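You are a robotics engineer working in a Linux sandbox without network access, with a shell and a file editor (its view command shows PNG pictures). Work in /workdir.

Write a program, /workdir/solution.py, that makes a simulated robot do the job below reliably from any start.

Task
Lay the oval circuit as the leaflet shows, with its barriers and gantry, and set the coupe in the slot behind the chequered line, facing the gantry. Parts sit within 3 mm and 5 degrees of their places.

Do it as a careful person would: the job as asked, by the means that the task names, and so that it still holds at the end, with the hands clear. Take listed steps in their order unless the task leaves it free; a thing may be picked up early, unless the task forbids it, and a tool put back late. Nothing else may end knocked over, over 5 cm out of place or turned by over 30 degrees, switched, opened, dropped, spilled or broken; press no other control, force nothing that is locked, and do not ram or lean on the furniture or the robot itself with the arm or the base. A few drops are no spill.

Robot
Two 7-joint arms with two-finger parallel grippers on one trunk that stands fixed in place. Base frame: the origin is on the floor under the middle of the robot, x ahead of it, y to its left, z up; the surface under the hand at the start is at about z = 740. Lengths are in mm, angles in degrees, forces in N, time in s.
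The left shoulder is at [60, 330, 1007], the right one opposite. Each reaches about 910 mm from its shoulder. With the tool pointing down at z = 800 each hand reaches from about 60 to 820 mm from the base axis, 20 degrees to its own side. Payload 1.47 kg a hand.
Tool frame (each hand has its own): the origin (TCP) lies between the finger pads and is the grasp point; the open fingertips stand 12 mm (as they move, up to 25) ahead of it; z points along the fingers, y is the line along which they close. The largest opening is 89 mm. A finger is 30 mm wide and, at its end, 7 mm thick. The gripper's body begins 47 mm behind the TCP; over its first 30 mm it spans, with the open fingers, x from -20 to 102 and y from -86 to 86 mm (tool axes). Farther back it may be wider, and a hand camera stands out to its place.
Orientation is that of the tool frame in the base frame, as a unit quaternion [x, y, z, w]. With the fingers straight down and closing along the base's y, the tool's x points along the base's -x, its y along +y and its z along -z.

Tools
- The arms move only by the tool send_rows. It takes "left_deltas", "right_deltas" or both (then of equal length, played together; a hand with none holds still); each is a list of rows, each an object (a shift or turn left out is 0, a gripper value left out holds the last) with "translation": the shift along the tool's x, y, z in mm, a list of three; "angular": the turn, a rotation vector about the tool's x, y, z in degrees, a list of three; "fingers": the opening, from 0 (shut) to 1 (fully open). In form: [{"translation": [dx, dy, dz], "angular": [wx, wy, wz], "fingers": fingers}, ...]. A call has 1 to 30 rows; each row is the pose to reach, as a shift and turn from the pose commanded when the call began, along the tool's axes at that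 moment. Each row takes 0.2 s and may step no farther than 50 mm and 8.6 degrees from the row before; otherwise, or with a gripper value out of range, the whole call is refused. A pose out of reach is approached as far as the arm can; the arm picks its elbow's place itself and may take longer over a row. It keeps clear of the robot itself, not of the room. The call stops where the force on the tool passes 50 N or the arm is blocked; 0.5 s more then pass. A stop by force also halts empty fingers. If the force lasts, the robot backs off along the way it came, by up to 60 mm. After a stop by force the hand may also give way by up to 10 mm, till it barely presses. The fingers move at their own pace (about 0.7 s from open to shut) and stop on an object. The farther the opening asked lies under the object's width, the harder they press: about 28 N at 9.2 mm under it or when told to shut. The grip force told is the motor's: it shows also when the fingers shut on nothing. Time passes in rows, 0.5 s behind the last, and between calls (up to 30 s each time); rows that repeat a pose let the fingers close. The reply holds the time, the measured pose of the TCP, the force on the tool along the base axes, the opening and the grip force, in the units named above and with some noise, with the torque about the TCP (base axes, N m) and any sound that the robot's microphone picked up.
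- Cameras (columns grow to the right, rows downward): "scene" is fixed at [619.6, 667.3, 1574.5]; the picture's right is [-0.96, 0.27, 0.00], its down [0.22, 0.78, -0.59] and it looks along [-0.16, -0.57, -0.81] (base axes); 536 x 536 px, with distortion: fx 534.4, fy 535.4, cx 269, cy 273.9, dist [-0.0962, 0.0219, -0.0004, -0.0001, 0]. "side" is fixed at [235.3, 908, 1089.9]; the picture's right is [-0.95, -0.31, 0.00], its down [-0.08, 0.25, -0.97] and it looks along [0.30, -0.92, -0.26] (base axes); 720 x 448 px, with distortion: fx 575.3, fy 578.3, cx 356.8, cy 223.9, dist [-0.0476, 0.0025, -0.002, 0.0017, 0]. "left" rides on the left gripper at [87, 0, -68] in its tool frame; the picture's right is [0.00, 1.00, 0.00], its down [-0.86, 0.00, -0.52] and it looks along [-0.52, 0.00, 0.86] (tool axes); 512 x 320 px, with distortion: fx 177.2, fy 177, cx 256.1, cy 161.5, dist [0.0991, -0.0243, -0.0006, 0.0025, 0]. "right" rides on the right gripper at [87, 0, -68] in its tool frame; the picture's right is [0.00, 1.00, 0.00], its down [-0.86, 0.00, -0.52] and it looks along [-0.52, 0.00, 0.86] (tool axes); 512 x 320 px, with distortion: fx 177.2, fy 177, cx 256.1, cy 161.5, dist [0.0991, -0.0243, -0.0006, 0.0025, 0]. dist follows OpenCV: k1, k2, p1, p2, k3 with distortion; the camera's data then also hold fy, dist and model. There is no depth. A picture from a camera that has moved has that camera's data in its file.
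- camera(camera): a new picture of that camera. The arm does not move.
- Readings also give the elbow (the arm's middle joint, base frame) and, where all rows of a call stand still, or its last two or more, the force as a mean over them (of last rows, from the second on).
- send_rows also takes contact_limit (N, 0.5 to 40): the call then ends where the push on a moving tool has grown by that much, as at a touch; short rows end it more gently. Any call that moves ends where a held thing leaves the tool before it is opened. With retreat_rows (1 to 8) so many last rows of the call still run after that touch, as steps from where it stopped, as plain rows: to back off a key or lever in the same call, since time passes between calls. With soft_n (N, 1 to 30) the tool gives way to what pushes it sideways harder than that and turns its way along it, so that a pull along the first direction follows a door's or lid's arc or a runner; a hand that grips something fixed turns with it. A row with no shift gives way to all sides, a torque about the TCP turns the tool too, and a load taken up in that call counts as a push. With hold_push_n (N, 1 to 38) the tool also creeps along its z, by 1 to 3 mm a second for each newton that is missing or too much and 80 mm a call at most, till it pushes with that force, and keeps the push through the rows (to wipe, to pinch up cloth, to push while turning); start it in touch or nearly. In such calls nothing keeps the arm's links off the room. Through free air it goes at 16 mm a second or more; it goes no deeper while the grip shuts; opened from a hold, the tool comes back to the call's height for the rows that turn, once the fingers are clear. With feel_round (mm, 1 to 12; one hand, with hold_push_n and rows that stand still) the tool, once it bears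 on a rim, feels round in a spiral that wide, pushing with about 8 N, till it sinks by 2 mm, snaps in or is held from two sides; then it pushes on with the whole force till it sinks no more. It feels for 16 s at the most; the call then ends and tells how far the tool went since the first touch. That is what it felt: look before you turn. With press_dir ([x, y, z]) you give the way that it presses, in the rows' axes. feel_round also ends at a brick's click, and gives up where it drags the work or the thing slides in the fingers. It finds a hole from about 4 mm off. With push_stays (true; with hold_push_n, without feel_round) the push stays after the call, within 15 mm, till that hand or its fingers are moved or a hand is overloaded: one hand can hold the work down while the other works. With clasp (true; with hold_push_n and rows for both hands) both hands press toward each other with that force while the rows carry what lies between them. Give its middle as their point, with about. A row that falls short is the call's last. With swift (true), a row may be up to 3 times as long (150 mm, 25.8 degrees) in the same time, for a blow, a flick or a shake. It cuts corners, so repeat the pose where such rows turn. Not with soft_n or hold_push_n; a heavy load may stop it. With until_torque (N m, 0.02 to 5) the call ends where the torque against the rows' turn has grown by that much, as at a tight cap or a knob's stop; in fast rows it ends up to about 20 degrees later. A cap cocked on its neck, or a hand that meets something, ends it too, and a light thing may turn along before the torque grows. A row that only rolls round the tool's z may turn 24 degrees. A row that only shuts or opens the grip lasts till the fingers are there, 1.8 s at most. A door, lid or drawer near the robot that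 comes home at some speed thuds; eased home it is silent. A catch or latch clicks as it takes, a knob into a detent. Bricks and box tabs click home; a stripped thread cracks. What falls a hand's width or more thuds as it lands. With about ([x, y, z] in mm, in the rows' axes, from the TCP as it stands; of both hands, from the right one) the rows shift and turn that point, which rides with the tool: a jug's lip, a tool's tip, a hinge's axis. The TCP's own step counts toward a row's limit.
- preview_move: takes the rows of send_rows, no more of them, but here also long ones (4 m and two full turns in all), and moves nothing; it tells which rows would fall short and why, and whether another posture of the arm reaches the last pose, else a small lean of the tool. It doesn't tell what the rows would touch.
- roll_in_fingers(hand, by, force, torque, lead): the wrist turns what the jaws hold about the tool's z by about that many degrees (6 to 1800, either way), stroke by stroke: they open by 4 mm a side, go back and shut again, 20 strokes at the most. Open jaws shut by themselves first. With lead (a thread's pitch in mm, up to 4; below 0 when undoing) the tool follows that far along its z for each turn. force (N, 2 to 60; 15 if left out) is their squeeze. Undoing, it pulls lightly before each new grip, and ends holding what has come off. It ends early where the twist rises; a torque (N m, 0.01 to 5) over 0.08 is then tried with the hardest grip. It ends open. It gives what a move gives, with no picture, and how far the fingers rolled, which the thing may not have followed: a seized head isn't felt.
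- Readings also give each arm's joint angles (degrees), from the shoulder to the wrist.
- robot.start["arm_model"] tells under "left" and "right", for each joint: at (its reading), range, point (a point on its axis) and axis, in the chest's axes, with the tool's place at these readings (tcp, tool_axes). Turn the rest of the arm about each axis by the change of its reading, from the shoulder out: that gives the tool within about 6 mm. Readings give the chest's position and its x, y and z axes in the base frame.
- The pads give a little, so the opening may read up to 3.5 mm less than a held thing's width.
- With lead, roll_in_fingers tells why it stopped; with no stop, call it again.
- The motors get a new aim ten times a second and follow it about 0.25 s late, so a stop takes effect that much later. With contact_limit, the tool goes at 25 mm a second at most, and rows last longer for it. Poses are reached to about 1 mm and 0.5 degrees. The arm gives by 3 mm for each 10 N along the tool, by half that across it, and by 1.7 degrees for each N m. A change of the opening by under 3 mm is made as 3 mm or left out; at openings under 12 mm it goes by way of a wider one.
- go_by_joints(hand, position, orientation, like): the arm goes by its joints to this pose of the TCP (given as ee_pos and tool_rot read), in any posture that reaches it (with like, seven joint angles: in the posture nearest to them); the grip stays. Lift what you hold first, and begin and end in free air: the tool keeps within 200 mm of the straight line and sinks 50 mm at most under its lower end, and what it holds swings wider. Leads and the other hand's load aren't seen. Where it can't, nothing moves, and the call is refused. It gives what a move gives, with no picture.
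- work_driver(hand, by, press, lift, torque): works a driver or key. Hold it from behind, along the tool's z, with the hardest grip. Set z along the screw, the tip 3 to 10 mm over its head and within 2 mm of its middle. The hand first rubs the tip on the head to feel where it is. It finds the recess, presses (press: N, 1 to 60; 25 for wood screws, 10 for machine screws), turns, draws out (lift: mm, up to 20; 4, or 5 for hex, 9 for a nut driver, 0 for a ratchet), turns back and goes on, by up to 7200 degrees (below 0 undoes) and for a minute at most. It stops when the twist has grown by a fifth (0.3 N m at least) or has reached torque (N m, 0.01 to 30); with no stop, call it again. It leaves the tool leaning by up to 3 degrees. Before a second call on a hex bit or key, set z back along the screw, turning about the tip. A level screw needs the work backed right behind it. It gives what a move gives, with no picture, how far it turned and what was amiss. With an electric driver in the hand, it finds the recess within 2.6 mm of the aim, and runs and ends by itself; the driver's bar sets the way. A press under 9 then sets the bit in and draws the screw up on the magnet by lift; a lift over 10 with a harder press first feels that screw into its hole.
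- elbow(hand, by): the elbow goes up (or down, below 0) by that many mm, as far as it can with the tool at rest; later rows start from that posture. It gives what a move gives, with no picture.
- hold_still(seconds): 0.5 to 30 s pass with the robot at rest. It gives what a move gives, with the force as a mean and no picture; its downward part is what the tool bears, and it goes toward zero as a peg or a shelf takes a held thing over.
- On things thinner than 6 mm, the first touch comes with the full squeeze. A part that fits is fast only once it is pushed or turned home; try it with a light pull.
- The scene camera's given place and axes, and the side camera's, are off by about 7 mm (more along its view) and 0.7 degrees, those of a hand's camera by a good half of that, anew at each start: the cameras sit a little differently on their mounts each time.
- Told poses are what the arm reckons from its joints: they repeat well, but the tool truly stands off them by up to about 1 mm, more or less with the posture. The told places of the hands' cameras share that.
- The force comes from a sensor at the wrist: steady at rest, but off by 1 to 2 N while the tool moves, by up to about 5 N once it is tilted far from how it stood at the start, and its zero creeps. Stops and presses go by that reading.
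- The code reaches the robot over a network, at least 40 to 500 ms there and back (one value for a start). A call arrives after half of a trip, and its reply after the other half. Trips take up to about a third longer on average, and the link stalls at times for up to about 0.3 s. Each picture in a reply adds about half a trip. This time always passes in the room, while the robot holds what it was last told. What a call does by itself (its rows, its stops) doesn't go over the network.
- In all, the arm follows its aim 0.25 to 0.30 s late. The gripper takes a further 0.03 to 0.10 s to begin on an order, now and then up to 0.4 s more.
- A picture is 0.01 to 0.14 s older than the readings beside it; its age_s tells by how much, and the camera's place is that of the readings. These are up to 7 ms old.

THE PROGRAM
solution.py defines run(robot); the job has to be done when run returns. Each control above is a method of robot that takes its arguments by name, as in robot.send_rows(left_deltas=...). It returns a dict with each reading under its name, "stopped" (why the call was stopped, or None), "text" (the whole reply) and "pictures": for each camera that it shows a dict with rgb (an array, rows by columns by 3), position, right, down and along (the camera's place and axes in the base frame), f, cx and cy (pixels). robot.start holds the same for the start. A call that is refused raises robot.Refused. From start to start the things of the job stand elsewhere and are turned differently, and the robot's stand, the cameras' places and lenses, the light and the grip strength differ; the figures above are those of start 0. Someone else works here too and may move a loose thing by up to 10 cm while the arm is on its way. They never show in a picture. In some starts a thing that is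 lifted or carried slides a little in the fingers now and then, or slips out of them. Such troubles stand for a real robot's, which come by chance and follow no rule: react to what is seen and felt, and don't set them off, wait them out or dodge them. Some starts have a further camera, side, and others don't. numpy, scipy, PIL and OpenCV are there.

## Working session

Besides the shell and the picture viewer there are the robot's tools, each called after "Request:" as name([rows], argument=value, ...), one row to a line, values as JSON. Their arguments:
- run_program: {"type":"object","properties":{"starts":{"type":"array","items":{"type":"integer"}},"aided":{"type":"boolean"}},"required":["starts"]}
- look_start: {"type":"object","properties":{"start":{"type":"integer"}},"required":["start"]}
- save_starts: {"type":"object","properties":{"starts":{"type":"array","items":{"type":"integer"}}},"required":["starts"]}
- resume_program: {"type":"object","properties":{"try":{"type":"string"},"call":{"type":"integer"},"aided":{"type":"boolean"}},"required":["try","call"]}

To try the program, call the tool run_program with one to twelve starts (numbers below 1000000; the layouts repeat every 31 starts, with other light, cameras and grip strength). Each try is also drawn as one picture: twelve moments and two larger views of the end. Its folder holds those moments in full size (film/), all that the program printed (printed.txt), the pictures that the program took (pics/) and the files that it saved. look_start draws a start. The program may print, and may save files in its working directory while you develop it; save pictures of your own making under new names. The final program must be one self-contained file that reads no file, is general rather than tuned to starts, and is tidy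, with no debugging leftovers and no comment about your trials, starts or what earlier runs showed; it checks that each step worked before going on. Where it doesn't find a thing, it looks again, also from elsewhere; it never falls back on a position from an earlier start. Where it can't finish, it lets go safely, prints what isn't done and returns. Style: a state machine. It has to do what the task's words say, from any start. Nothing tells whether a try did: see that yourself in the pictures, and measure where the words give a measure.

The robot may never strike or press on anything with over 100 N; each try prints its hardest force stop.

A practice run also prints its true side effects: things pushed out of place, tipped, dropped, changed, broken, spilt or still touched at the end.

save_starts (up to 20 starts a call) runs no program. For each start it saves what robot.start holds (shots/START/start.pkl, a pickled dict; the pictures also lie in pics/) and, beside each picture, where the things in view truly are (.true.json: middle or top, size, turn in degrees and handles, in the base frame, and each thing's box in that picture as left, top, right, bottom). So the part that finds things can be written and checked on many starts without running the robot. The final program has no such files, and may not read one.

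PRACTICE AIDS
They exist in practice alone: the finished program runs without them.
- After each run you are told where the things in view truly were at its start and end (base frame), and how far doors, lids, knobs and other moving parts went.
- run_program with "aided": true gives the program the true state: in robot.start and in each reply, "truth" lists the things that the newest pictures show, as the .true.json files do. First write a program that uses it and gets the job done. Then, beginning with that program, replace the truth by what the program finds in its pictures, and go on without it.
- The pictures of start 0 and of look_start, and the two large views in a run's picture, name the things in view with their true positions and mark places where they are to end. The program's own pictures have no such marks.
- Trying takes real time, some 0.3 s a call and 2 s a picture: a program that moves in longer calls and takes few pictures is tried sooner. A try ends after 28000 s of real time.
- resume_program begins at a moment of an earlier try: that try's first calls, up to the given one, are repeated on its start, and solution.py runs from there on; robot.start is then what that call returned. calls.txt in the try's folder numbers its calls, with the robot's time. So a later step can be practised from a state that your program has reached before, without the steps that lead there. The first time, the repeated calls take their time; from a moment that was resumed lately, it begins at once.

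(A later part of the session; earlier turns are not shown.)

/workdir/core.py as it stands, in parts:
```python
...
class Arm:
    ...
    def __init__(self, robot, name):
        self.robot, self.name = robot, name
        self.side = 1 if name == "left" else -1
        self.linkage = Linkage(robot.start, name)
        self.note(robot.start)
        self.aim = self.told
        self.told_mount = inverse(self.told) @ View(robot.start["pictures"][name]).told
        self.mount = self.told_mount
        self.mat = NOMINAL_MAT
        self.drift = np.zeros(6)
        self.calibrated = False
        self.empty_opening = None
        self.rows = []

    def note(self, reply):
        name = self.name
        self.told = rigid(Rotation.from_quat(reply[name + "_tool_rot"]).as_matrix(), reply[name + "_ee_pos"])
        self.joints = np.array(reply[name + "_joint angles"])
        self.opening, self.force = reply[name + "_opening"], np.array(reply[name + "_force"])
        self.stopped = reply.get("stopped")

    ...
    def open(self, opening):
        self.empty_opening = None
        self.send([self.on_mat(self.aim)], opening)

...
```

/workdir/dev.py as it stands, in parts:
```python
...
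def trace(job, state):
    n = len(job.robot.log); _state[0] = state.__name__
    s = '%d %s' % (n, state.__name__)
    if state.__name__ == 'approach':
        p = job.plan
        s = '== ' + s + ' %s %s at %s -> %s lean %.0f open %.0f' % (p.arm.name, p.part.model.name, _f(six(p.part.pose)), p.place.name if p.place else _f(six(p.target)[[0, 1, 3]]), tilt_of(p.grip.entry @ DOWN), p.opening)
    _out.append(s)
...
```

Request:
run_program(starts=[0,1,3,4,5,6,8,9,10,11,12,13], aided=true)

```text
start 0: the program ran to its end; ended at 643 s after 411 calls; force stops 0; side effects: none; picture: runs/014_start0/film.png
truly, at the start (base frame, mm): curved track piece middle [425.0, -291.0, 755.0], turned -90.0 degrees; crash barrier middle [681.0, -165.0, 754.0], turned -90.0 degrees; curved track piece middle [390.0, 299.0, 755.0], turned 94.0 degrees; crash barrier middle [680.0, 215.0, 754.0], turned -90.0 degrees; curved track piece middle [521.0, -291.0, 755.0], turned -90.0 degrees; crash barrier middle [695.0, -318.0, 753.0], turned 170.0 degrees; curved track piece middle [521.0, 339.0, 755.0], turned -90.0 degrees; crash barrier middle [680.0, 360.0, 754.0], turned -90.0 degrees; short track piece middle [453.0, 152.0, 751.0], turned 112.0 degrees; short track piece middle [427.0, -110.0, 751.0], turned -50.0 degrees; start gantry middle [615.0, 390.0, 774.0], turned 0.0 degrees; racing coupe middle [615.0, -341.0, 759.0], turned -90.0 degrees; circuit work board middle [540.0, 25.0, 745.0], turned -90.0 degrees; terminal track middle [632.0, 25.0, 758.0], turned -90.0 degrees
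truly, at the end (base frame, mm): curved track piece middle [478.0, -95.0, 755.0], turned -45.0 degrees; crash barrier middle [606.0, -114.0, 764.0], turned 45.0 degrees; curved track piece middle [583.0, 144.0, 755.0], turned 135.0 degrees; crash barrier middle [605.0, 165.0, 764.0], turned 135.0 degrees; curved track piece middle [584.0, -92.0, 755.0], turned 45.0 degrees; crash barrier middle [456.0, 164.0, 764.0], turned -135.0 degrees; curved track piece middle [477.0, 142.0, 755.0], turned -135.0 degrees; crash barrier middle [455.0, -116.0, 764.0], turned -45.0 degrees; short track piece middle [446.0, 57.0, 751.0], turned -90.0 degrees; short track piece middle [445.0, -8.0, 751.0], turned -90.0 degrees; start gantry middle [616.0, -21.0, 784.0], turned -90.0 degrees; racing coupe middle [615.0, 38.0, 764.0], turned -90.0 degrees
A curve slipped out of the fingers.
A coupe slid in the fingers; it is set down and gripped anew.
The circuit is laid and the coupe is in its slot.

start 1: the program ran to its end; ended at 548 s after 360 calls; force stops 0; side effects: none; picture: runs/014_start1/film.png
truly, at the start (base frame, mm): curved track piece middle [475.0, -341.0, 755.0], turned -90.0 degrees; crash barrier middle [731.0, -215.0, 754.0], turned -90.0 degrees; curved track piece middle [499.0, 121.0, 755.0], turned 167.0 degrees; crash barrier middle [730.0, 165.0, 754.0], turned -90.0 degrees; curved track piece middle [571.0, -341.0, 755.0], turned -90.0 degrees; crash barrier middle [731.0, -360.0, 754.0], turned -90.0 degrees; curved track piece middle [529.0, 267.0, 755.0], turned 19.0 degrees; crash barrier middle [739.0, 305.0, 754.0], turned 100.0 degrees; short track piece middle [665.0, 230.0, 751.0], turned -90.0 degrees; short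 track piece middle [553.0, -96.0, 751.0], turned 168.0 degrees; start gantry middle [665.0, 340.0, 774.0], turned 0.0 degrees; racing coupe middle [652.0, -349.0, 758.0], turned -116.0 degrees; circuit work board middle [590.0, -25.0, 745.0], turned -90.0 degrees; terminal track middle [682.0, -25.0, 758.0], turned -90.0 degrees
truly, at the end (base frame, mm): curved track piece middle [527.0, 92.0, 755.0], turned -135.0 degrees; crash barrier middle [655.0, -165.0, 764.0], turned 45.0 degrees; curved track piece middle [634.0, -143.0, 755.0], turned 45.0 degrees; crash barrier middle [506.0, 115.0, 764.0], turned -135.0 degrees; curved track piece middle [528.0, -144.0, 755.0], turned -45.0 degrees; crash barrier middle [506.0, -165.0, 764.0], turned -45.0 degrees; curved track piece middle [633.0, 94.0, 755.0], turned 135.0 degrees; crash barrier middle [655.0, 115.0, 764.0], turned 135.0 degrees; short track piece middle [495.0, -58.0, 751.0], turned -90.0 degrees; short track piece middle [496.0, 7.0, 751.0], turned -90.0 degrees; start gantry middle [666.0, -70.0, 784.0], turned -90.0 degrees; racing coupe middle [664.0, -13.0, 764.0], turned -89.0 degrees
A barrier slipped out of the fingers.
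The circuit is laid and the coupe is in its slot.

start 3: the program ran to its end; ended at 607 s after 369 calls; force stops 0; side effects: none; picture: runs/014_start3/film.png
truly, at the start (base frame, mm): curved track piece middle [416.0, -323.0, 755.0], turned 92.0 degrees; crash barrier middle [668.0, -326.0, 754.0], turned 13.0 degrees; curved track piece middle [465.0, -8.0, 755.0], turned -56.0 degrees; crash barrier middle [680.0, 115.0, 754.0], turned -90.0 degrees; curved track piece middle [521.0, -391.0, 755.0], turned -90.0 degrees; crash barrier middle [681.0, -410.0, 754.0], turned -90.0 degrees; curved track piece middle [433.0, 349.0, 755.0], turned 117.0 degrees; crash barrier middle [675.0, 314.0, 754.0], turned 121.0 degrees; short track piece middle [406.0, 138.0, 751.0], turned 104.0 degrees; short track piece middle [595.0, -229.0, 751.0], turned -62.0 degrees; start gantry middle [596.0, 265.0, 774.0], turned -149.0 degrees; racing coupe middle [615.0, -430.0, 761.0], turned -130.0 degrees; circuit work board middle [540.0, -75.0, 745.0], turned -90.0 degrees; terminal track middle [632.0, -75.0, 758.0], turned -90.0 degrees
truly, at the end (base frame, mm): curved track piece middle [476.0, 42.0, 755.0], turned -135.0 degrees; crash barrier middle [605.0, -214.0, 764.0], turned 45.0 degrees; curved track piece middle [584.0, -192.0, 755.0], turned 45.0 degrees; crash barrier middle [456.0, 65.0, 764.0], turned -134.0 degrees; curved track piece middle [477.0, -194.0, 755.0], turned -45.0 degrees; crash barrier middle [455.0, -215.0, 764.0], turned -45.0 degrees; curved track piece middle [583.0, 43.0, 755.0], turned 135.0 degrees; crash barrier middle [605.0, 64.0, 764.0], turned 135.0 degrees; short track piece middle [446.0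, -43.0, 751.0], turned 90.0 degrees; short track piece middle [445.0, -108.0, 751.0], turned -91.0 degrees; start gantry middle [615.0, -121.0, 784.0], turned -89.0 degrees; racing coupe middle [615.0, -63.0, 764.0], turned -90.0 degrees; circuit work board middle [540.0, -75.0, 745.0], turned -90.0 degrees
A curve slipped out of the fingers.
Setback with a coupe: the fingers did not get hold of it
Setback with a coupe: the fingers did not get hold of it
The circuit is laid and the coupe is in its slot.

start 4: the program ran to its end; ended at 1075 s after 631 calls; force stops 0; side effects: none; picture: runs/014_start4/film.png
truly, at the start (base frame, mm): curved track piece middle [475.0, -291.0, 755.0], turned -90.0 degrees; crash barrier middle [731.0, -165.0, 754.0], turned -90.0 degrees; curved track piece middle [475.0, 339.0, 755.0], turned -90.0 degrees; crash barrier middle [727.0, 180.0, 754.0], turned -94.0 degrees; curved track piece middle [564.0, -220.0, 755.0], turned 92.0 degrees; crash barrier middle [731.0, -310.0, 754.0], turned -90.0 degrees; curved track piece middle [571.0, 339.0, 755.0], turned -90.0 degrees; crash barrier middle [731.0, 360.0, 754.0], turned -90.0 degrees; short track piece middle [505.0, 177.0, 751.0], turned 140.0 degrees; short track piece middle [482.0, -13.0, 751.0], turned 52.0 degrees; start gantry middle [671.0, 408.0, 774.0], turned 103.0 degrees; racing coupe middle [665.0, -341.0, 759.0], turned -90.0 degrees; circuit work board middle [590.0, 25.0, 745.0], turned -90.0 degrees; terminal track middle [682.0, 25.0, 758.0], turned -90.0 degrees
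truly, at the end (base frame, mm): curved track piece middle [528.0, -93.0, 755.0], turned -45.0 degrees; crash barrier middle [505.0, -114.0, 764.0], turned -45.0 degrees; curved track piece middle [527.0, 143.0, 755.0], turned -135.0 degrees; crash barrier middle [656.0, 165.0, 764.0], turned 135.0 degrees; curved track piece middle [634.0, -92.0, 755.0], turned 45.0 degrees; crash barrier middle [656.0, -115.0, 764.0], turned 45.0 degrees; curved track piece middle [634.0, 144.0, 755.0], turned 135.0 degrees; crash barrier middle [507.0, 165.0, 764.0], turned -135.0 degrees; short track piece middle [495.0, 57.0, 751.0], turned 90.0 degrees; short track piece middle [495.0, -7.0, 751.0], turned 90.0 degrees; start gantry middle [665.0, -21.0, 784.0], turned 90.0 degrees; racing coupe middle [615.0, 70.0, 755.0], turned -114.0 degrees
A curve slipped out of the fingers.
A curve slipped out of the fingers.
A gantry slid in the fingers; it is set down and gripped anew.
A coupe slipped out of the fingers.
Setback with a coupe: the fingers did not get hold of it
A coupe slipped out of the fingers.
Not found: coupe
Not found: coupe
Not found: coupe
Not done: coupe

start 5: the program ran to its end; ended at 666 s after 419 calls; force stops 0; side effects: none; picture: runs/014_start5/film.png
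truly, at the start (base frame, mm): curved track piece middle [340.0, -316.0, 755.0], turned 86.0 degrees; crash barrier middle [631.0, -115.0, 754.0], turned -90.0 degrees; curved track piece middle [342.0, 482.0, 755.0], turned -83.0 degrees; crash barrier middle [631.0, 265.0, 754.0], turned -90.0 degrees; curved track piece middle [448.0, -347.0, 755.0], turned -104.0 degrees; crash barrier middle [631.0, -260.0, 754.0], turned -90.0 degrees; curved track piece middle [502.0, 490.0, 755.0], turned -92.0 degrees; crash barrier middle [635.0, 457.0, 754.0], turned 71.0 degrees; short track piece middle [518.0, 213.0, 751.0], turned -159.0 degrees; short track piece middle [559.0, -123.0, 751.0], turned -173.0 degrees; start gantry middle [565.0, 440.0, 774.0], turned 0.0 degrees; racing coupe middle [565.0, -291.0, 759.0], turned -90.0 degrees; circuit work board middle [490.0, 75.0, 745.0], turned -90.0 degrees; terminal track middle [582.0, 75.0, 758.0], turned -90.0 degrees; circuit leaflet middle [784.0, 125.0, 873.0], turned -86.0 degrees
truly, at the end (base frame, mm): curved track piece middle [534.0, -42.0, 755.0], turned 45.0 degrees; crash barrier middle [571.0, -82.0, 755.0], turned 44.0 degrees; curved track piece middle [426.0, 193.0, 755.0], turned -135.0 degrees; crash barrier middle [555.0, 215.0, 764.0], turned 135.0 degrees; curved track piece middle [428.0, -44.0, 755.0], turned -45.0 degrees; crash barrier middle [555.0, -65.0, 764.0], turned 45.0 degrees; curved track piece middle [533.0, 194.0, 755.0], turned 135.0 degrees; crash barrier middle [405.0, -65.0, 764.0], turned -45.0 degrees; short track piece middle [395.0, 107.0, 751.0], turned -90.0 degrees; short track piece middle [395.0, 42.0, 751.0], turned -90.0 degrees; start gantry middle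 [565.0, 29.0, 784.0], turned -90.0 degrees; racing coupe middle [564.0, 87.0, 764.0], turned -90.0 degrees
A barrier slipped out of the fingers.
Not done: near left barrier

start 6: the program ran to its end; ended at 702 s after 444 calls; force stops 0; side effects: none; picture: runs/014_start6/film.png
truly, at the start (base frame, mm): curved track piece middle [429.0, -206.0, 755.0], turned 176.0 degrees; crash barrier middle [631.0, -215.0, 754.0], turned -90.0 degrees; curved track piece middle [373.0, 266.0, 755.0], turned 85.0 degrees; crash barrier middle [630.0, 165.0, 754.0], turned -90.0 degrees; curved track piece middle [435.0, -384.0, 755.0], turned -2.0 degrees; crash barrier middle [628.0, -389.0, 754.0], turned 68.0 degrees; curved track piece middle [543.0, 186.0, 755.0], turned -79.0 degrees; crash barrier middle [630.0, 310.0, 754.0], turned -90.0 degrees; short track piece middle [371.0, 126.0, 751.0], turned -8.0 degrees; short track piece middle [400.0, -67.0, 751.0], turned 99.0 degrees; start gantry middle [565.0, 340.0, 774.0], turned 0.0 degrees; racing coupe middle [565.0, -391.0, 759.0], turned -90.0 degrees; circuit work board middle [490.0, -25.0, 745.0], turned -90.0 degrees; terminal track middle [582.0, -25.0, 758.0], turned -90.0 degrees; circuit leaflet middle [790.0, -43.0, 873.0], turned -88.0 degrees
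truly, at the end (base frame, mm): curved track piece middle [534.0, -142.0, 755.0], turned 45.0 degrees; crash barrier middle [405.0, -165.0, 764.0], turned -45.0 degrees; curved track piece middle [425.0, 93.0, 755.0], turned -135.0 degrees; crash barrier middle [555.0, 115.0, 764.0], turned 135.0 degrees; curved track piece middle [428.0, -144.0, 755.0], turned -45.0 degrees; crash barrier middle [556.0, -164.0, 764.0], turned 45.0 degrees; curved track piece middle [533.0, 95.0, 755.0], turned 135.0 degrees; crash barrier middle [404.0, 115.0, 764.0], turned -134.0 degrees; short track piece middle [395.0, -57.0, 751.0], turned -90.0 degrees; short track piece middle [395.0, 8.0, 751.0], turned -90.0 degrees; start gantry middle [565.0, -70.0, 784.0], turned -90.0 degrees; racing coupe middle [565.0, -15.0, 764.0], turned -91.0 degrees
A short straight slipped out of the fingers.
Setback with a gantry: it does not sit in its place
Setback with a coupe: it does not sit in its place
Not done: coupe

start 8: the program ran to its end; ended at 630 s after 368 calls; force stops 0; side effects: none; picture: runs/014_start8/film.png
truly, at the start (base frame, mm): curved track piece middle [475.0, -241.0, 755.0], turned -90.0 degrees; crash barrier middle [731.0, -115.0, 754.0], turned -90.0 degrees; curved track piece middle [445.0, 314.0, 755.0], turned 102.0 degrees; crash barrier middle [731.0, 265.0, 754.0], turned -90.0 degrees; curved track piece middle [571.0, -241.0, 755.0], turned -90.0 degrees; crash barrier middle [751.0, -302.0, 753.0], turned -37.0 degrees; curved track piece middle [571.0, 389.0, 755.0], turned -90.0 degrees; crash barrier middle [731.0, 410.0, 754.0], turned -90.0 degrees; short track piece middle [529.0, 143.0, 751.0], turned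 176.0 degrees; short track piece middle [484.0, -44.0, 751.0], turned 50.0 degrees; start gantry middle [665.0, 440.0, 774.0], turned 0.0 degrees; racing coupe middle [665.0, -291.0, 759.0], turned -90.0 degrees; circuit work board middle [590.0, 75.0, 745.0], turned -90.0 degrees; terminal track middle [682.0, 75.0, 758.0], turned -90.0 degrees
truly, at the end (base frame, mm): curved track piece middle [528.0, -43.0, 755.0], turned -45.0 degrees; crash barrier middle [656.0, -64.0, 764.0], turned 45.0 degrees; curved track piece middle [634.0, 194.0, 755.0], turned 135.0 degrees; crash barrier middle [656.0, 215.0, 764.0], turned 135.0 degrees; curved track piece middle [634.0, -42.0, 755.0], turned 45.0 degrees; crash barrier middle [507.0, 216.0, 764.0], turned -136.0 degrees; curved track piece middle [527.0, 193.0, 755.0], turned -136.0 degrees; crash barrier middle [506.0, -64.0, 764.0], turned -45.0 degrees; short track piece middle [495.0, 108.0, 751.0], turned -90.0 degrees; short track piece middle [495.0, 43.0, 751.0], turned 90.0 degrees; start gantry middle [665.0, 30.0, 784.0], turned -90.0 degrees; racing coupe middle [666.0, 87.0, 764.0], turned -90.0 degrees
The circuit is laid and the coupe is in its slot.

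start 9: the program ran to its end; ended at 727 s after 373 calls; force stops 0; side effects: none; picture: runs/014_start9/film.png
truly, at the start (base frame, mm): curved track piece middle [444.0, -122.0, 755.0], turned -65.0 degrees; crash barrier middle [708.0, -78.0, 754.0], turned 134.0 degrees; curved track piece middle [450.0, 445.0, 755.0], turned 93.0 degrees; crash barrier middle [730.0, 265.0, 754.0], turned -90.0 degrees; curved track piece middle [571.0, -241.0, 755.0], turned -90.0 degrees; crash barrier middle [731.0, -260.0, 754.0], turned -90.0 degrees; curved track piece middle [582.0, 484.0, 755.0], turned 97.0 degrees; crash barrier middle [730.0, 410.0, 754.0], turned -90.0 degrees; short track piece middle [521.0, 27.0, 751.0], turned 117.0 degrees; short track piece middle [665.0, -180.0, 751.0], turned -90.0 degrees; start gantry middle [679.0, 375.0, 774.0], turned 79.0 degrees; racing coupe middle [665.0, -291.0, 759.0], turned -90.0 degrees; circuit work board middle [590.0, 75.0, 745.0], turned -90.0 degrees; terminal track middle [682.0, 75.0, 758.0], turned -90.0 degrees
truly, at the end (base frame, mm): curved track piece middle [634.0, -42.0, 755.0], turned 45.0 degrees; crash barrier middle [656.0, -64.0, 764.0], turned 45.0 degrees; curved track piece middle [527.0, 193.0, 755.0], turned -135.0 degrees; crash barrier middle [656.0, 215.0, 764.0], turned 135.0 degrees; curved track piece middle [528.0, -43.0, 755.0], turned -45.0 degrees; crash barrier middle [506.0, -64.0, 764.0], turned -45.0 degrees; curved track piece middle [634.0, 194.0, 755.0], turned 135.0 degrees; crash barrier middle [507.0, 216.0, 764.0], turned -134.0 degrees; short track piece middle [496.0, 43.0, 751.0], turned 90.0 degrees; short track piece middle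 [496.0, 108.0, 751.0], turned -90.0 degrees; start gantry middle [665.0, 30.0, 784.0], turned 90.0 degrees; racing coupe middle [665.0, 88.0, 764.0], turned -90.0 degrees
The circuit is laid and the coupe is in its slot.

start 10: the program ran to its end; ended at 572 s after 366 calls; force stops 0; side effects: none; picture: runs/014_start10/film.png
truly, at the start (base frame, mm): curved track piece middle [558.0, 29.0, 755.0], turned 171.0 degrees; crash barrier middle [781.0, -65.0, 754.0], turned -90.0 degrees; curved track piece middle [573.0, 302.0, 755.0], turned -175.0 degrees; crash barrier middle [781.0, 315.0, 754.0], turned -90.0 degrees; curved track piece middle [675.0, -136.0, 755.0], turned 3.0 degrees; crash barrier middle [770.0, -242.0, 754.0], turned 100.0 degrees; curved track piece middle [502.0, 497.0, 755.0], turned -59.0 degrees; crash barrier middle [781.0, 460.0, 754.0], turned -90.0 degrees; short track piece middle [637.0, 171.0, 751.0], turned 103.0 degrees; short track piece middle [539.0, -296.0, 751.0], turned 93.0 degrees; start gantry middle [715.0, 490.0, 774.0], turned 0.0 degrees; racing coupe middle [697.0, -289.0, 757.0], turned -106.0 degrees; circuit work board middle [640.0, 125.0, 745.0], turned -90.0 degrees
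truly, at the end (base frame, mm): curved track piece middle [683.0, 8.0, 755.0], turned 45.0 degrees; crash barrier middle [554.0, -14.0, 764.0], turned -45.0 degrees; curved track piece middle [683.0, 244.0, 755.0], turned 134.0 degrees; crash barrier middle [706.0, 265.0, 764.0], turned 135.0 degrees; curved track piece middle [577.0, 7.0, 755.0], turned -45.0 degrees; crash barrier middle [704.0, -15.0, 764.0], turned 45.0 degrees; curved track piece middle [577.0, 244.0, 755.0], turned -135.0 degrees; crash barrier middle [556.0, 266.0, 764.0], turned -135.0 degrees; short track piece middle [545.0, 158.0, 751.0], turned 90.0 degrees; short track piece middle [545.0, 93.0, 751.0], turned 90.0 degrees; start gantry middle [715.0, 79.0, 784.0], turned -90.0 degrees; racing coupe middle [715.0, 138.0, 764.0], turned -90.0 degrees
Setback with a barrier: the fingers did not get hold of it
Setback with a barrier: the fingers did not get hold of it
Setback with a coupe: the fingers did not get hold of it
The circuit is laid and the coupe is in its slot.

start 11: the program ran to its end; ended at 592 s after 371 calls; force stops 0; side effects: none; picture: runs/014_start11/film.png
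truly, at the start (base frame, mm): curved track piece middle [375.0, -187.0, 755.0], turned -91.0 degrees; crash barrier middle [631.0, -165.0, 754.0], turned -90.0 degrees; curved track piece middle [475.0, 116.0, 755.0], turned -81.0 degrees; crash barrier middle [612.0, 233.0, 754.0], turned -123.0 degrees; curved track piece middle [471.0, -291.0, 755.0], turned -90.0 degrees; crash barrier middle [615.0, -332.0, 754.0], turned 90.0 degrees; curved track piece middle [471.0, 339.0, 755.0], turned -90.0 degrees; crash barrier middle [630.0, 360.0, 754.0], turned -90.0 degrees; short track piece middle [341.0, 382.0, 751.0], turned 93.0 degrees; short track piece middle [516.0, -135.0, 751.0], turned -72.0 degrees; start gantry middle [551.0, 355.0, 774.0], turned 99.0 degrees; racing coupe middle [565.0, -341.0, 759.0], turned -90.0 degrees; circuit work board middle [490.0, 25.0, 745.0], turned -90.0 degrees; terminal track middle [582.0, 25.0, 758.0], turned -90.0 degrees; circuit leaflet middle [792.0, 69.0, 873.0], turned -85.0 degrees
truly, at the end (base frame, mm): curved track piece middle [534.0, -93.0, 755.0], turned 45.0 degrees; crash barrier middle [405.0, -115.0, 764.0], turned -45.0 degrees; curved track piece middle [533.0, 144.0, 755.0], turned 135.0 degrees; crash barrier middle [556.0, 165.0, 764.0], turned 135.0 degrees; curved track piece middle [427.0, -94.0, 755.0], turned -45.0 degrees; crash barrier middle [556.0, -115.0, 764.0], turned 45.0 degrees; curved track piece middle [427.0, 143.0, 755.0], turned -135.0 degrees; crash barrier middle [406.0, 165.0, 764.0], turned -135.0 degrees; short track piece middle [395.0, 57.0, 751.0], turned 90.0 degrees; short track piece middle [395.0, -7.0, 751.0], turned -90.0 degrees; start gantry middle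 [566.0, -20.0, 784.0], turned 90.0 degrees; racing coupe middle [566.0, 38.0, 764.0], turned -90.0 degrees
A short straight slipped out of the fingers.
A barrier slipped out of the fingers.
A barrier slipped out of the fingers.
The circuit is laid and the coupe is in its slot.

start 12: the program ran to its end; ended at 703 s after 425 calls; force stops 0; side effects: none; picture: runs/014_start12/film.png
truly, at the start (base frame, mm): curved track piece middle [440.0, -185.0, 755.0], turned -104.0 degrees; crash barrier middle [729.0, -21.0, 754.0], turned -73.0 degrees; curved track piece middle [525.0, 252.0, 755.0], turned -52.0 degrees; crash barrier middle [731.0, 315.0, 754.0], turned -90.0 degrees; curved track piece middle [605.0, -69.0, 755.0], turned 4.0 degrees; crash barrier middle [740.0, -275.0, 754.0], turned -105.0 degrees; curved track piece middle [571.0, 439.0, 755.0], turned -90.0 degrees; crash barrier middle [742.0, 443.0, 754.0], turned -49.0 degrees; short track piece middle [465.0, 503.0, 751.0], turned 149.0 degrees; short track piece middle [551.0, 111.0, 751.0], turned 88.0 degrees; start gantry middle [665.0, 490.0, 774.0], turned 0.0 degrees; racing coupe middle [671.0, -228.0, 759.0], turned 6.0 degrees; circuit work board middle [590.0, 125.0, 745.0], turned -90.0 degrees; terminal track middle [682.0, 125.0, 758.0], turned -90.0 degrees
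truly, at the end (base frame, mm): curved track piece middle [528.0, 7.0, 755.0], turned -45.0 degrees; crash barrier middle [506.0, 266.0, 764.0], turned -135.0 degrees; curved track piece middle [633.0, 244.0, 755.0], turned 135.0 degrees; crash barrier middle [655.0, 265.0, 764.0], turned 134.0 degrees; curved track piece middle [634.0, 7.0, 755.0], turned 45.0 degrees; crash barrier middle [655.0, -15.0, 764.0], turned 45.0 degrees; curved track piece middle [526.0, 243.0, 755.0], turned -135.0 degrees; crash barrier middle [506.0, -14.0, 764.0], turned -45.0 degrees; short track piece middle [495.0, 158.0, 751.0], turned 90.0 degrees; short track piece middle [495.0, 93.0, 751.0], turned 90.0 degrees; start gantry middle [666.0, 79.0, 784.0], turned 90.0 degrees; racing coupe middle [665.0, 140.0, 764.0], turned -90.0 degrees
A curve slipped out of the fingers.
A barrier slipped out of the fingers.
A gantry slid in the fingers; it is set down and gripped anew.
A gantry slid in the fingers; it is set down and gripped anew.
Setback with a coupe: the fingers did not get hold of it
The circuit is laid and the coupe is in its slot.

start 13: the program ran to its end; ended at 786 s after 431 calls; force stops 0; side effects: none; picture: runs/014_start13/film.png
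truly, at the start (base frame, mm): curved track piece middle [436.0, -219.0, 755.0], turned -104.0 degrees; crash barrier middle [708.0, -81.0, 754.0], turned 80.0 degrees; curved track piece middle [453.0, 463.0, 755.0], turned -100.0 degrees; crash barrier middle [730.0, 265.0, 754.0], turned -90.0 degrees; curved track piece middle [579.0, -270.0, 755.0], turned -75.0 degrees; crash barrier middle [731.0, -260.0, 754.0], turned -90.0 degrees; curved track piece middle [587.0, 408.0, 755.0], turned 86.0 degrees; crash barrier middle [730.0, 410.0, 754.0], turned -90.0 degrees; short track piece middle [525.0, 236.0, 751.0], turned -85.0 degrees; short track piece middle [518.0, 56.0, 751.0], turned 126.0 degrees; start gantry middle [680.0, 379.0, 774.0], turned -31.0 degrees; racing coupe middle [665.0, -291.0, 759.0], turned -90.0 degrees; circuit work board middle [590.0, 75.0, 745.0], turned -90.0 degrees; terminal track middle [682.0, 75.0, 758.0], turned -90.0 degrees
truly, at the end (base frame, mm): curved track piece middle [527.0, -43.0, 755.0], turned -45.0 degrees; crash barrier middle [654.0, -65.0, 764.0], turned 46.0 degrees; curved track piece middle [526.0, 194.0, 755.0], turned -135.0 degrees; crash barrier middle [656.0, 215.0, 764.0], turned 135.0 degrees; curved track piece middle [634.0, -42.0, 755.0], turned 45.0 degrees; crash barrier middle [506.0, -64.0, 764.0], turned -45.0 degrees; curved track piece middle [633.0, 194.0, 755.0], turned 135.0 degrees; crash barrier middle [505.0, 216.0, 764.0], turned -135.0 degrees; short track piece middle [495.0, 44.0, 751.0], turned 90.0 degrees; short track piece middle [495.0, 108.0, 751.0], turned 90.0 degrees; start gantry middle [665.0, 30.0, 784.0], turned -90.0 degrees; racing coupe middle [665.0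, 89.0, 764.0], turned -89.0 degrees
A short straight slipped out of the fingers.
A barrier slid in the fingers; it is set down and gripped anew.
The circuit is laid and the coupe is in its slot.
```

```bash
cd /workdir && python sm.py 014; cat > tr.sh <<'E'
#!/bin/bash
# tr.sh run from to : compact trace between call numbers
awk -v a=$2 -v b=${3:-9999} '/^== /{n=$2} /^[0-9]+ /{n=$1} n>=a && n<=b' runs/$1/trace.txt | grep -v '^[0-9]* \(grasp\|carry\|enter\|press_home\|release\|check\|choose\)$' | sed 's/-0\.00/0/g; s/0\.00/0/g' | cut -c1-150
E
chmod +x tr.sh; grep -n "== .*\(coupe\|gantry\)" runs/014_start4/trace.txt | cut -c1-120
```

```text
0 calls 411 appr 18 pecks 13 slip 1 lose 2 setb 0 retry 0 divert 1 amiss 0 | OK  curvedtr d2.2 a0 t0; crashba d2.0 a0 t0
1 calls 360 appr 16 pecks 14 slip 1 lose 2 setb 0 retry 0 divert 0 amiss 0 | OK  crashba d1.5 a0 t0; crashba d1.5 a0 t0
3 calls 369 appr 16 pecks 16 slip 1 lose 1 setb 2 retry 0 divert 0 amiss 0 | OK  crashba d1.5 a0 t0; crashba d1.5 a0 t0
4 calls 631 appr 22 pecks 14 slip 4 lose 5 setb 1 retry 0 divert 2 amiss 1 | BAD racingco d60.1 a24 t166; crashba d2.4 a0 t0
5 calls 419 appr 14 pecks 14 slip 1 lose 1 setb 0 retry 0 divert 0 amiss 0 | BAD crashba d150.4 a90 t0; curvedtr d1.4 a0 t0
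6 calls 444 appr 16 pecks 15 slip 1 lose 3 setb 2 retry 0 divert 0 amiss 0 | BAD racingco d2.8 a1 t0; curvedtr d2.0 a0 t0
8 calls 368 appr 15 pecks 14 slip 0 lose 0 setb 0 retry 0 divert 0 amiss 0 | OK  crashba d2.5 a1 t0; crashba d2.0 a0 t0
9 calls 373 appr 15 pecks 13 slip 0 lose 0 setb 0 retry 0 divert 1 amiss 0 | OK  crashba d2.5 a1 t0; crashba d2.0 a0 t0
10 calls 366 appr 16 pecks 14 slip 0 lose 0 setb 3 retry 0 divert 0 amiss 0 | OK  crashba d1.5 a0 t0; crashba d1.5 a0 t0
11 calls 371 appr 16 pecks 13 slip 3 lose 4 setb 0 retry 0 divert 0 amiss 0 | OK  crashba d1.5 a0 t0; startga d1.4 a0 t0
12 calls 425 appr 18 pecks 16 slip 2 lose 2 setb 1 retry 0 divert 2 amiss 0 | OK  racingco d2.2 a0 t0; crashba d2.0 a0 t0
13 calls 431 appr 17 pecks 13 slip 1 lose 3 setb 0 retry 0 divert 1 amiss 0 | OK  crashba d2.0 a0 t0; shorttr d1.5 a0 t0
295:== 333 approach left gantry at [81.4 383.4 -0.00 102.7 -0.00 0.00] -> gantry lean 10 open 74
313:== 352 approach right gantry at [0.17 -50.0 0.00 -179.4 -0.00 0.00] -> gantry lean 0 open 74
333:== 376 approach right coupe at [75.3 -366.0 5.01 -90.3 -0.09 -0.02] -> coupe lean 8 open 51
346:== 392 approach right coupe at [42.1 -259.2 1.34 -91.0 -3.12 -0.79] -> coupe lean 8 open 51
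352:== 401 approach right coupe at [42.4 -259.3 1.26 -90.9 -3.51 0.13] -> coupe lean 8 open 51
356:== 406 approach right coupe at [36.8 -260.6 1.23 -96.9 -3.12 0.19] -> coupe lean 8 open 51
```

```bash
cd /workdir && ./tr.sh 014_start4 333 470 | grep -v 'refresh\|host '; cat > tt.py <<'E'
"""tt.py run from to [word]: calls with tool pose (mat-ish frame) and truth of things whose name has word"""
import sys,pickle,numpy as np
from scipy.spatial.transform import Rotation as R
s,log=pickle.load(open(f'runs/{sys.argv[1]}/log.pkl','rb'))
b=[t for r in [s]+[r for _,_,r in log if isinstance(r,dict)] for t in r.get('truth') or [] if 'board' in t['name']][0]['centre']; b=np.array([b[0],b[1],746])
last=None
for i,(n,kw,r) in enumerate(log,1):
    if not int(sys.argv[2])<=i<=int(sys.argv[3]): continue
    if not isinstance(r,dict): print(i,n,'REFUSED',r[:100]); continue
    a=kw.get('camera') or kw.get('hand') or ('left' if 'left_deltas' in kw else 'right')
    if n=='camera':
        t=[(np.int32(np.array(t['centre'])-b).tolist(),int(t['yaw']),t['tilt']) for t in r.get('truth') or [] if len(sys.argv)>4 and sys.argv[4] in t['name']]
        print(i,'cam',t if t!=last else '='); last=t; continue
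    e=(R.from_quat(r[a+'_tool_rot'])*R.from_euler('y',180,degrees=True)).as_euler('ZYX',degrees=True)
    print(i,n[:2],a[0],len(kw.get(a+'_deltas',[])),(np.array(r[a+'_ee_pos'])-b).round(1),e.round(0),'o',r[a+'_opening'],'g',r[a+'_gripper_force'],'F',r[a+'_force'],(r['stopped'] or '')[:38], 'SOUND '+r['text'][r['text'].find('sound'):][:60] if 'sound' in r['text'] else '')
E
python tt.py 014_start4 380 420 coupe
```

```text
== 333 approach left gantry at [81.4 383.4 0 102.7 0 0] -> gantry lean 10 open 74
    examine gantry 0.87 3439 [81.3 383.2 0 102.5 0 0] [-0.19 0.17 0 0 0 -0.12]
    hold 56.80 0.82 3587 [0.30 0 0.64 0 -0.19 0] [-0.39 0.14 0 0 0 -0.17]
    path 26 39.00
    load 0.64 3350 [1.80 0.21 -6.62 0.29 -3.51 -0.21] px 5.86
343 divert
    path 21 43.75
    load 0.76 3344 [-0.34 -0.24 0.11 -0.28 0.57 0.19] px 0.19
345 set_down
    examine gantry 0.87 3276 [0.17 -50.0 0 -179.4 0 0] [-0.45 -0.20 0 0 0 0.48]
== 352 approach right gantry at [0.17 -50.0 0 -179.4 0 0] -> gantry lean 0 open 74
    examine gantry 0.88 2971 [0.24 -50.0 0 -179.4 0 0] [-0.07 0.05 0 0 0 0.07]
    hold 56.80 0.83 1743 [-0.16 0 -0.29 0 0.18 0] [-0.08 -0.24 0 0 0 0.14]
    path 55 36.81
    load 0.61 3462 [0.68 0.03 -0.15 -0.06 -1.07 -0.15] px 0.33
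    load 0.58 3472 [0.82 0.08 -0.10 -0.02 -1.17 -0.11] px 0.36
    peck [0 0] [-0.03 0 2.68] [-0.03 -0.10 -3.02] False 0.20
    seat [-0.61 0.33 0.32 0.09 -0.23 -0.06] [0.30 -0.10 0.70] True
    examine gantry 0.69 3711 [75.7 -45.4 10.0 -90.3 0 0] [0.14 0.24 0 0 0 -0.19]
== 376 approach right coupe at [75.3 -366.0 5.01 -90.3 -0.09 -0.02] -> coupe lean 8 open 51
    examine coupe 0.72 4271 [75.2 -365.9 5.03 -90.0 0.02 -0.25] [-0.06 -0.06 0.03 -0.22 0.11 0.29]
    hold 30.40 0.41 3313 [-0.41 0 -2.48 0 0.13 0] [0.67 -0.42 0 0 0 1.30]
    path 23 78.67
385 recover
    LOSE coupe [31.7 -201.3 38.5 -89.9 0.09 -0.23]
387 look_for_missing
    search coupe 1 2 2s [42.1 -259.2 1.34 -91.0 -3.12 -0.79]
== 392 approach right coupe at [42.1 -259.2 1.34 -91.0 -3.12 -0.79] -> coupe lean 8 open 51
    examine coupe 0.77 4233 [42.4 -259.3 1.26 -90.9 -3.51 0.13] [0.07 0.29 -0.08 0.92 -0.39 0.06]
    SETBACK the fingers did not get hold of it
== 401 approach right coupe at [42.4 -259.3 1.26 -90.9 -3.51 0.13] -> coupe lean 8 open 51
    examine coupe 0.67 4238 [36.8 -260.6 1.23 -96.9 -3.12 0.19] [1.36 -5.56 -0.10 -0.28 0.37 -5.90]
== 406 approach right coupe at [36.8 -260.6 1.23 -96.9 -3.12 0.19] -> coupe lean 8 open 51
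    examine coupe 0.72 4180 [36.9 -260.6 1.15 -96.8 -3.29 0.31] [0 0.03 -0.08 0.13 -0.17 0.01]
    hold 31.20 0.47 3310 [0.03 0 -0.02 0 -0.09 0] [-0.14 0.10 0 0 0 0.85]
    path 18 79.07
    load 0.46 3347 [1.01 -0.23 -1.31 0.55 1.34 -0.03] px 2.58
    load 0.37 3510 [4.06 0.08 1.10 2.33 0.54 -0.46] px 3.05
419 divert
    path 12 75.53
420 recover
    LOSE coupe [52.3 7.26 74.8 -90.8 0.32 2.25]
422 look_for_missing
    search coupe 1 2 27s
    search coupe 1 10 19s
    search coupe 1 22 11s
469 inspect
    examine curve 0.87 8945 [-69.8 -124.5 0.01 -45.2 0.01 -0.01] [0.06 -0.01 -0.11 -0.07 0 0.07]
    examine curve 0.91 9801 [50.7 -124.7 0.01 44.8 -0.01 0] [-0.14 -0.08 -0.03 -0.03 0.01 -0.10]
    examine curve 0.88 10420 [51.4 125.6 0 134.7 0 0] [0.04 0 -0.05 -0.02 -0.03 0.16]
    examine short straight 0.96 5944 [-94.6 -31.7 0.01 -90.2 0 0] [0.07 0.07 -0.14 -0.01 0.03 0.18]
    examine gantry 0.82 1381 [76.0 -45.2 10.0 -90.0 0 0] [-0.21 0.28 0 0 0 0.23]
    examine barrier 0.85 1721 [-89.9 -144.3 10.0 -45.1 0 0] [0.09 -0.06 0 0 0 0.17]
    examine barrier 0.93 1430 [71.9 145.3 10.0 134.6 0 0] [0.04 0.04 0 0 0 0.10]
    examine barrier 0.89 1808 [71.2 -144.8 10.0 44.5 0 0] [-0.04 -0.07 0 0 0 -0.10]
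    examine barrier 0.90 1473 [-88.4 146.1 10.0 -135.4 0 0] [-0.04 0.04 0 0 0 -0.04]
    examine short straight 0.96 5005 [-94.7 35.7 0.03 -90.4 0 0] [-1.54 0.14 0.03 0 0 0]
    examine curve 0.89 13352 [-69.0 125.9 0.05 -135.4 0 0.01] [0.03 0.05 0.03 0 0 0.07]
380 cam [([75, -367, 13], -90, 0)]
381 se r 1 [  74.7 -368.1   62.6] [-90.   8.  -0.] o 50.8 g 0.0 F [0.4, 0.1, 0.3]  
382 se r 5 [  74.4 -365.5   38.1] [-90.   8.  -0.] o 50.4 g 0.0 F [-0.3, 0.0, 0.2]  
383 se r 1 [  74.4 -365.4   41. ] [-90.   8.  -0.] o 30.4 g 23.9 F [-2.1, 0.0, 5.2]  
384 cam [([75, -366, 15], -89, 5)]
385 se r 23 [  31.3 -201.    74.5] [-90.   8.  -0.] o 20.4 g 0.0 F [0.2, 0.1, -0.2] stopped in row 12 (right hand): the he 
386 se r 1 [  31.4 -200.6   74.7] [-90.   8.  -0.] o 37.6 g 0.1 F [0.0, 0.1, -0.1]  
387 se r 3 [  31.1 -205.4  106.5] [-90.   8.  -0.] o 37.6 g 0.1 F [-0.1, 0.1, -0.1]  
388 se r 1 [  30.8 -205.9  134.3] [-90.   8.  -0.] o 37.6 g 0.1 F [0.1, -0.1, -0.3]  
389 go r 0 [  31.4 -201.3  135.6] [40.  0. -0.] o 37.6 g 0.1 F [0.2, 0.1, -0.1]  
390 cam [([42, -259, 10], -91, 3)]
391 go r 0 [  31.7 -201.7  134.8] [115.   0.   0.] o 37.6 g 0.0 F [0.4, 0.0, 0.1]  
392 cam =
393 go r 0 [  42.5 -260.2  135. ] [-151.    2.   -4.] o 37.6 g 0.1 F [0.2, 0.4, 0.2]  
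394 cam =
395 se r 12 [  43.  -259.8   66.2] [-91.   5.  -1.] o 50.4 g 0.1 F [0.0, 0.3, 0.2]  
396 cam =
397 se r 1 [  41.5 -258.5   58.2] [-91.   4.  -0.] o 50.4 g 0.0 F [0.2, 0.7, 0.3]  
398 se r 5 [  41.8 -256.4   34.7] [-91.   4.  -0.] o 50.4 g 0.1 F [0.2, 0.4, -0.2]  
399 se r 1 [  43.1 -256.4   38.5] [-91.   4.   0.] o 25.2 g 10.7 F [-0.3, -0.2, 6.5]  
400 se r 1 [  42.8 -256.5   38.4] [-91.   4.  -0.] o 50.0 g 0.1 F [0.2, 0.6, -0.2]  
401 se r 3 [  40.7 -259.7   62.6] [-91.   4.  -0.] o 50.4 g 0.0 F [0.1, 0.1, -0.2]  
402 se r 3 [  40.5 -259.9  134.6] [-91.   4.  -0.] o 50.4 g 0.1 F [0.0, 0.1, 0.1]  
403 go r 0 [  41.7 -259.8  134.8] [149.  -2.  -4.] o 50.4 g 0.1 F [0.3, 0.2, 0.0]  
404 cam [([37, -261, 10], -97, 3)]
405 se r 12 [  41.9 -258.8   65.9] [89. -5.  0.] o 50.4 g 0.0 F [0.2, 0.0, 0.0]  
406 cam =
407 se r 3 [  41.1 -259.3  134.9] [89. -4.  0.] o 50.4 g 0.0 F [0.1, -0.2, 0.1]  
408 go r 0 [  35.9 -261.9  134.7] [143.  -2.  -4.] o 50.4 g 0.1 F [0.3, 0.1, -0.1]  
409 cam =
410 se r 12 [  35.8 -260.7   67. ] [83. -5.  0.] o 50.4 g 0.1 F [0.2, 0.4, 0.1]  
411 cam =
412 se r 1 [  35.8 -260.    58.2] [83. -5.  0.] o 50.4 g 0.1 F [0.2, 0.0, -0.3]  
413 se r 5 [  36.3 -258.5   34.4] [83. -5.  0.] o 50.4 g 0.1 F [0.4, 0.4, 0.0]  
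414 se r 1 [  36.3 -258.4   34.6] [83. -5. -0.] o 31.2 g 27.2 F [0.2, 0.3, 0.1]  
415 cam [([37, -261, 10], -96, 3)]
416 se r 18 [ 73.9  13.4 109.7] [89. -8. -0.] o 30.0 g 24.3 F [0.0, 0.2, 0.0]  
417 cam [([75, 13, 82], -90, 3)]
418 se r 8 [74.7 13.4 50.2] [89. -8. -0.] o 30.0 g 23.8 F [0.1, 0.4, -0.4]  
419 cam [([75, 13, 23], -90, 3)]
420 se r 12 [ 51.4  11.5 107. ] [89. -8.  0.] o 20.0 g 0.1 F [0.1, 0.0, -0.1] stopped in row 8 (right hand): the hel 
```

```bash
cd /workdir && grep -n "recover" runs/014_start5/trace.txt; ./tr.sh 014_start5 190 300 | grep -v 'refresh\|host \|peck\|seat\|hold\|load' | head -40;  ./tr.sh 014_start5 330 | grep -v 'refresh\|host \|examine\|peck' | head -20; python tt.py 014_start5 205 222 barrier | cut -c1-200
```

```text
184:221 recover
    examine short straight 0.95 6142 [-94.4 32.6 -0.01 -90.3 0 -0.01] [-0.45 0.29 -0.01 -0.01 0 -0.16]
== 210 approach right barrier at [133.2 -189.7 0 -90.1 0 0] -> far right barrier lean 0 open 21
    examine barrier 0.92 1386 [133.3 -189.9 0 -90.0 0 0] [0.23 0.06 0 0 0 0.09]
    path 46 36.00
221 recover
    LOSE barrier [71.0 -145.3 35.8 45.6 -0.01 0.06]
223 look_for_missing
    search barrier 1 2 6s [76.2 -151.8 0.88 43.7 -0.36 89.2]
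== 228 approach right barrier at [133.3 -334.6 0 -89.9 0 0] -> far right barrier lean 0 open 21
    examine barrier 0.92 1375 [133.3 -334.8 0 -90.0 0 0] [0.12 0 0 0 0 -0.12]
    path 46 37.60
    examine barrier 0.83 1362 [71.0 -145.0 10.0 45.3 0 0] [-0.01 -0.12 0 0 0 0.26]
== 250 approach left barrier at [133.0 190.2 0 -90.1 0 0] -> far left barrier lean 0 open 21
    examine barrier 0.95 1579 [133.3 190.4 0 -90.1 0 0] [-0.11 0.28 0 0 0 0.05]
    path 46 36.00
    examine barrier 0.93 1509 [70.9 145.2 10.0 134.7 0 0] [0.04 0.11 0 0 0 -0.24]
== 273 approach left barrier at [152.1 379.7 0 71.0 0 0] -> near right barrier lean 0 open 21
    examine barrier 0.94 1493 [152.1 379.7 0 71.1 0 0] [-0.03 0.04 0 0 0 0.10]
    path 28 39.04
    examine barrier 0.92 1532 [-90.1 -145.5 10.0 -45.2 0 0] [-0.02 0.37 0 0 0 -0.14]
== 297 approach left gantry at [75.3 365.4 0 -0.07 0 0] -> gantry lean 0 open 74
    examine gantry 0.86 3842 [75.3 365.3 -0.01 -0.10 0 0] [-0.02 -0.11 -0.01 0 0 -0.03]
    seat [0.27 0.02 1.79 -0.19 0.41 -0.28] [1.30 -0.10 0.20] True
345 inspect
358 review
375 inspect
388 review
405 inspect
418 finish
419 report
205 se l 3 [-94.9  31.1  23.4] [90. -0.  1.] o 56.2 g 28.1 F [-0.5, -0.1, 1.0] stopped in row 3 (left hand): the forc 
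206 se l 1 [-94.9  31.   23.4] [90. -0.  1.] o 69.8 g 0.2 F [-0.3, -0.1, 0.3]  
207 se l 3 [-94.9  31.4  55.7] [90. -0.  0.] o 69.8 g 0.1 F [-0.2, -0.5, 0.6]  
208 cam [([141, -190, 8], -90, 0), ([141, 190, 8], -90, 0), ([141, -335, 8], -90, 0), ([145, 382, 8], 71, 0)]
209 se l 12 [-94.3  31.6 134.8] [150.  -0.   0.] o 69.8 g 0.1 F [0.2, -0.4, 0.7]  
210 cam =
211 go l 0 [-110.6  375.3  274. ] [-25.  -0.  -0.] o 69.8 g 0.0 F [-0.1, -0.3, 0.4]  
212 go r 0 [ 134.1 -189.4  134.6] [-150.    0.    0.] o 69.8 g 0.2 F [0.2, -0.1, -0.7]  
213 cam =
214 se r 12 [ 133.  -189.5   59.2] [-90.  -0.  -0.] o 21.4 g 0.1 F [0.4, -0.4, -0.5]  
215 cam =
216 se r 1 [ 133.1 -189.5   52. ] [-90.  -0.  -0.] o 21.4 g 0.1 F [0.3, -0.2, 0.0]  
217 se r 5 [ 133.6 -190.2   27.4] [-90.  -0.   0.] o 21.4 g 0.1 F [0.5, 0.0, -0.4]  
218 se r 1 [ 133.6 -190.2   27.5] [-90.  -0.   0.] o 3.5 g 25.6 F [0.6, 0.0, -0.6]  
219 cam [([140, -190, 8], -90, 0), ([141, 190, 8], -90, 0), ([141, -335, 8], -90, 0), ([145, 382, 8], 71, 0)]
220 se r 26 [  83.2 -165.3   57.9] [146.   0.  -0.] o 3.5 g 25.2 F [0.7, -0.4, -0.3]  
221 se r 20 [  70.2 -145.2   63.3] [46. -0. -0.] o 0.0 g 22.4 F [0.0, -0.3, -0.6] stopped in row 20 (right hand): the he 
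222 se r 1 [  70.2 -144.7   63.4] [46. -0. -0.] o 8.2 g 0.1 F [0.4, 0.0, -0.5]  
```

```bash
cd /workdir && grep -n "== .*\(coupe\|gantry\)" runs/014_start6/trace.txt | cut -c1-120;  ./tr.sh 014_start6 290 | grep -v 'refresh\|examine [csb][uha]' | head -70
```

```text
284:== 320 approach left gantry at [75.2 365.4 0.00 -0.10 -0.00 0.00] -> gantry lean 0 open 74
308:== 347 approach right coupe at [75.4 -366.1 4.97 -90.3 -0.19 0.35] -> coupe lean 8 open 51
    host near right curve 0.93 7521 [0 0.01 0.02] [0.08 0.04 0]
== 295 approach left barrier at [133.4 335.3 0 -90.0 0 0] -> near left barrier lean 0 open 21
    hold 3.60 0.90 785 [-0.04 0 -0.02 0 0.11 0] [-1.43 -0.18 0 0 0 -1.39]
    path 19 68.86
    load 0.81 764 [0.81 -0.31 1.89 -0.11 -1.67 0.19] px 2.72
    host near left curve 0.93 6798 [0.10 -0.04 0.08] [-0.65 -0.76 -0.04]
    load 0.88 758 [0.99 -0.09 1.42 -0.10 -1.09 0.68] px 2.47
    host near left curve 0.93 7764 [0 -0.05 0.01] [-0.64 -0.81 -0.03]
    peck [0 0] [-0.06 -0.05 2.82] [0.09 -0.27 0.12] True 0.20
    peck [-0.25 0.50] [-0.29 0.43 2.63] [-0.49 0.43 -2.97] False 0
    seat [-0.83 -1.26 0.43 -0.28 0.07 -0.11] [0.30 0.30 0.90] True
    host near left curve 0.92 6414 [0.82 -0.31 0.21] [0.17 -1.12 0.17]
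== 320 approach left gantry at [75.2 365.4 0 -0.10 0 0] -> gantry lean 0 open 74
    examine gantry 0.84 3470 [75.4 365.3 0 0.07 0 0] [0.17 -0.10 -0.01 0 0 0.16]
    hold 56.70 0.81 3293 [-0.14 0 -0.04 0 -0.14 0] [0.15 0.05 0 0 0 -0.04]
    path 25 39.03
    load 0.58 3292 [-0.25 0.17 -0.54 0.26 -0.38 -0.25] px 0.20
    host terminal track 0.79 3200 [0.02 0.11 0] [-0.14 0.11 -0.13]
    load 0.55 3284 [-0.14 0.19 -0.41 0.25 -0.35 -0.23] px 0.17
    host terminal track 0.84 2945 [0.16 0.19 0.05] [0 0.19 -0.08]
    peck [0 0] [-0.33 0.20 2.00] [-0.41 -0.08 -2.30] False 0.40
    seat [0.11 -0.11 0.18 -0.05 0 -0.05] [-0.50 0.80 1.20] True
    examine gantry 0.60 3650 [75.1 -45.5 10.0 -90.2 0 0] [-0.45 0.12 0 0 0 -0.13]
    LOSE gantry [75.0 -45.9 10.0 -90.0 0 0]
    SETBACK it does not sit in its place
343 look_for_missing
    search gantry 1 2 1s [75.1 -45.7 10.1 89.7 0.32 0.02]
== 347 approach right coupe at [75.4 -366.1 4.97 -90.3 -0.19 0.35] -> coupe lean 8 open 51
    examine coupe 0.72 4498 [75.1 -366.0 5.20 -90.0 -0.11 -0.54] [-0.12 -0.30 0.23 -0.88 0.07 0.32]
    hold 30.40 0.48 3334 [-0.64 0 -3.26 0 0.24 0] [-2.29 -1.17 0 0 0 2.33]
    path 23 78.68
    load 0.45 3511 [1.93 1.10 1.36 4.74 1.05 -0.49] px 1.70
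    host terminal track 0.70 6779 [-0.25 0.21 -0.04] [-0.41 0.21 -0.16]
    load 0.38 3427 [0.09 1.33 0.24 5.08 1.38 -0.44] px 1.61
    host terminal track 0.80 6691 [0.20 0.16 -0.07] [-0.21 0.38 -0.23]
    pin -1.28 -0.10 True
    peck [0 0] [0.16 -0.34 2.05] [-0.39 -0.29 -1.52] False 1.80
    seat [0.83 -0.22 1.92 -0.05 0.02 -0.22] [-0.90 0.10 1.20] True
    examine coupe 0.70 3350 [75.2 10.5 10.0 -91.1 0 0] [1.68 0.32 0 0 0 -0.85]
    host terminal track 0.71 5902 [0.02 -0.09 0.03] [-0.20 0.28 -0.20]
    SETBACK it does not sit in its place
373 inspect
    examine gantry 0.75 3066 [75.2 -45.3 10.0 -90.1 -0.01 0] [-0.36 0.10 0.01 0 -0.01 0.17]
385 review
402 inspect
    examine gantry 0.75 1405 [75.3 -45.2 10.0 -90.2 0 0] [-0.14 0.15 0 0 0.01 -0.04]
414 review
431 inspect
    examine gantry 0.76 3102 [75.2 -45.3 10.0 -90.1 0 0] [0.09 -0.15 0 0 0 0.04]
443 finish
444 report
```

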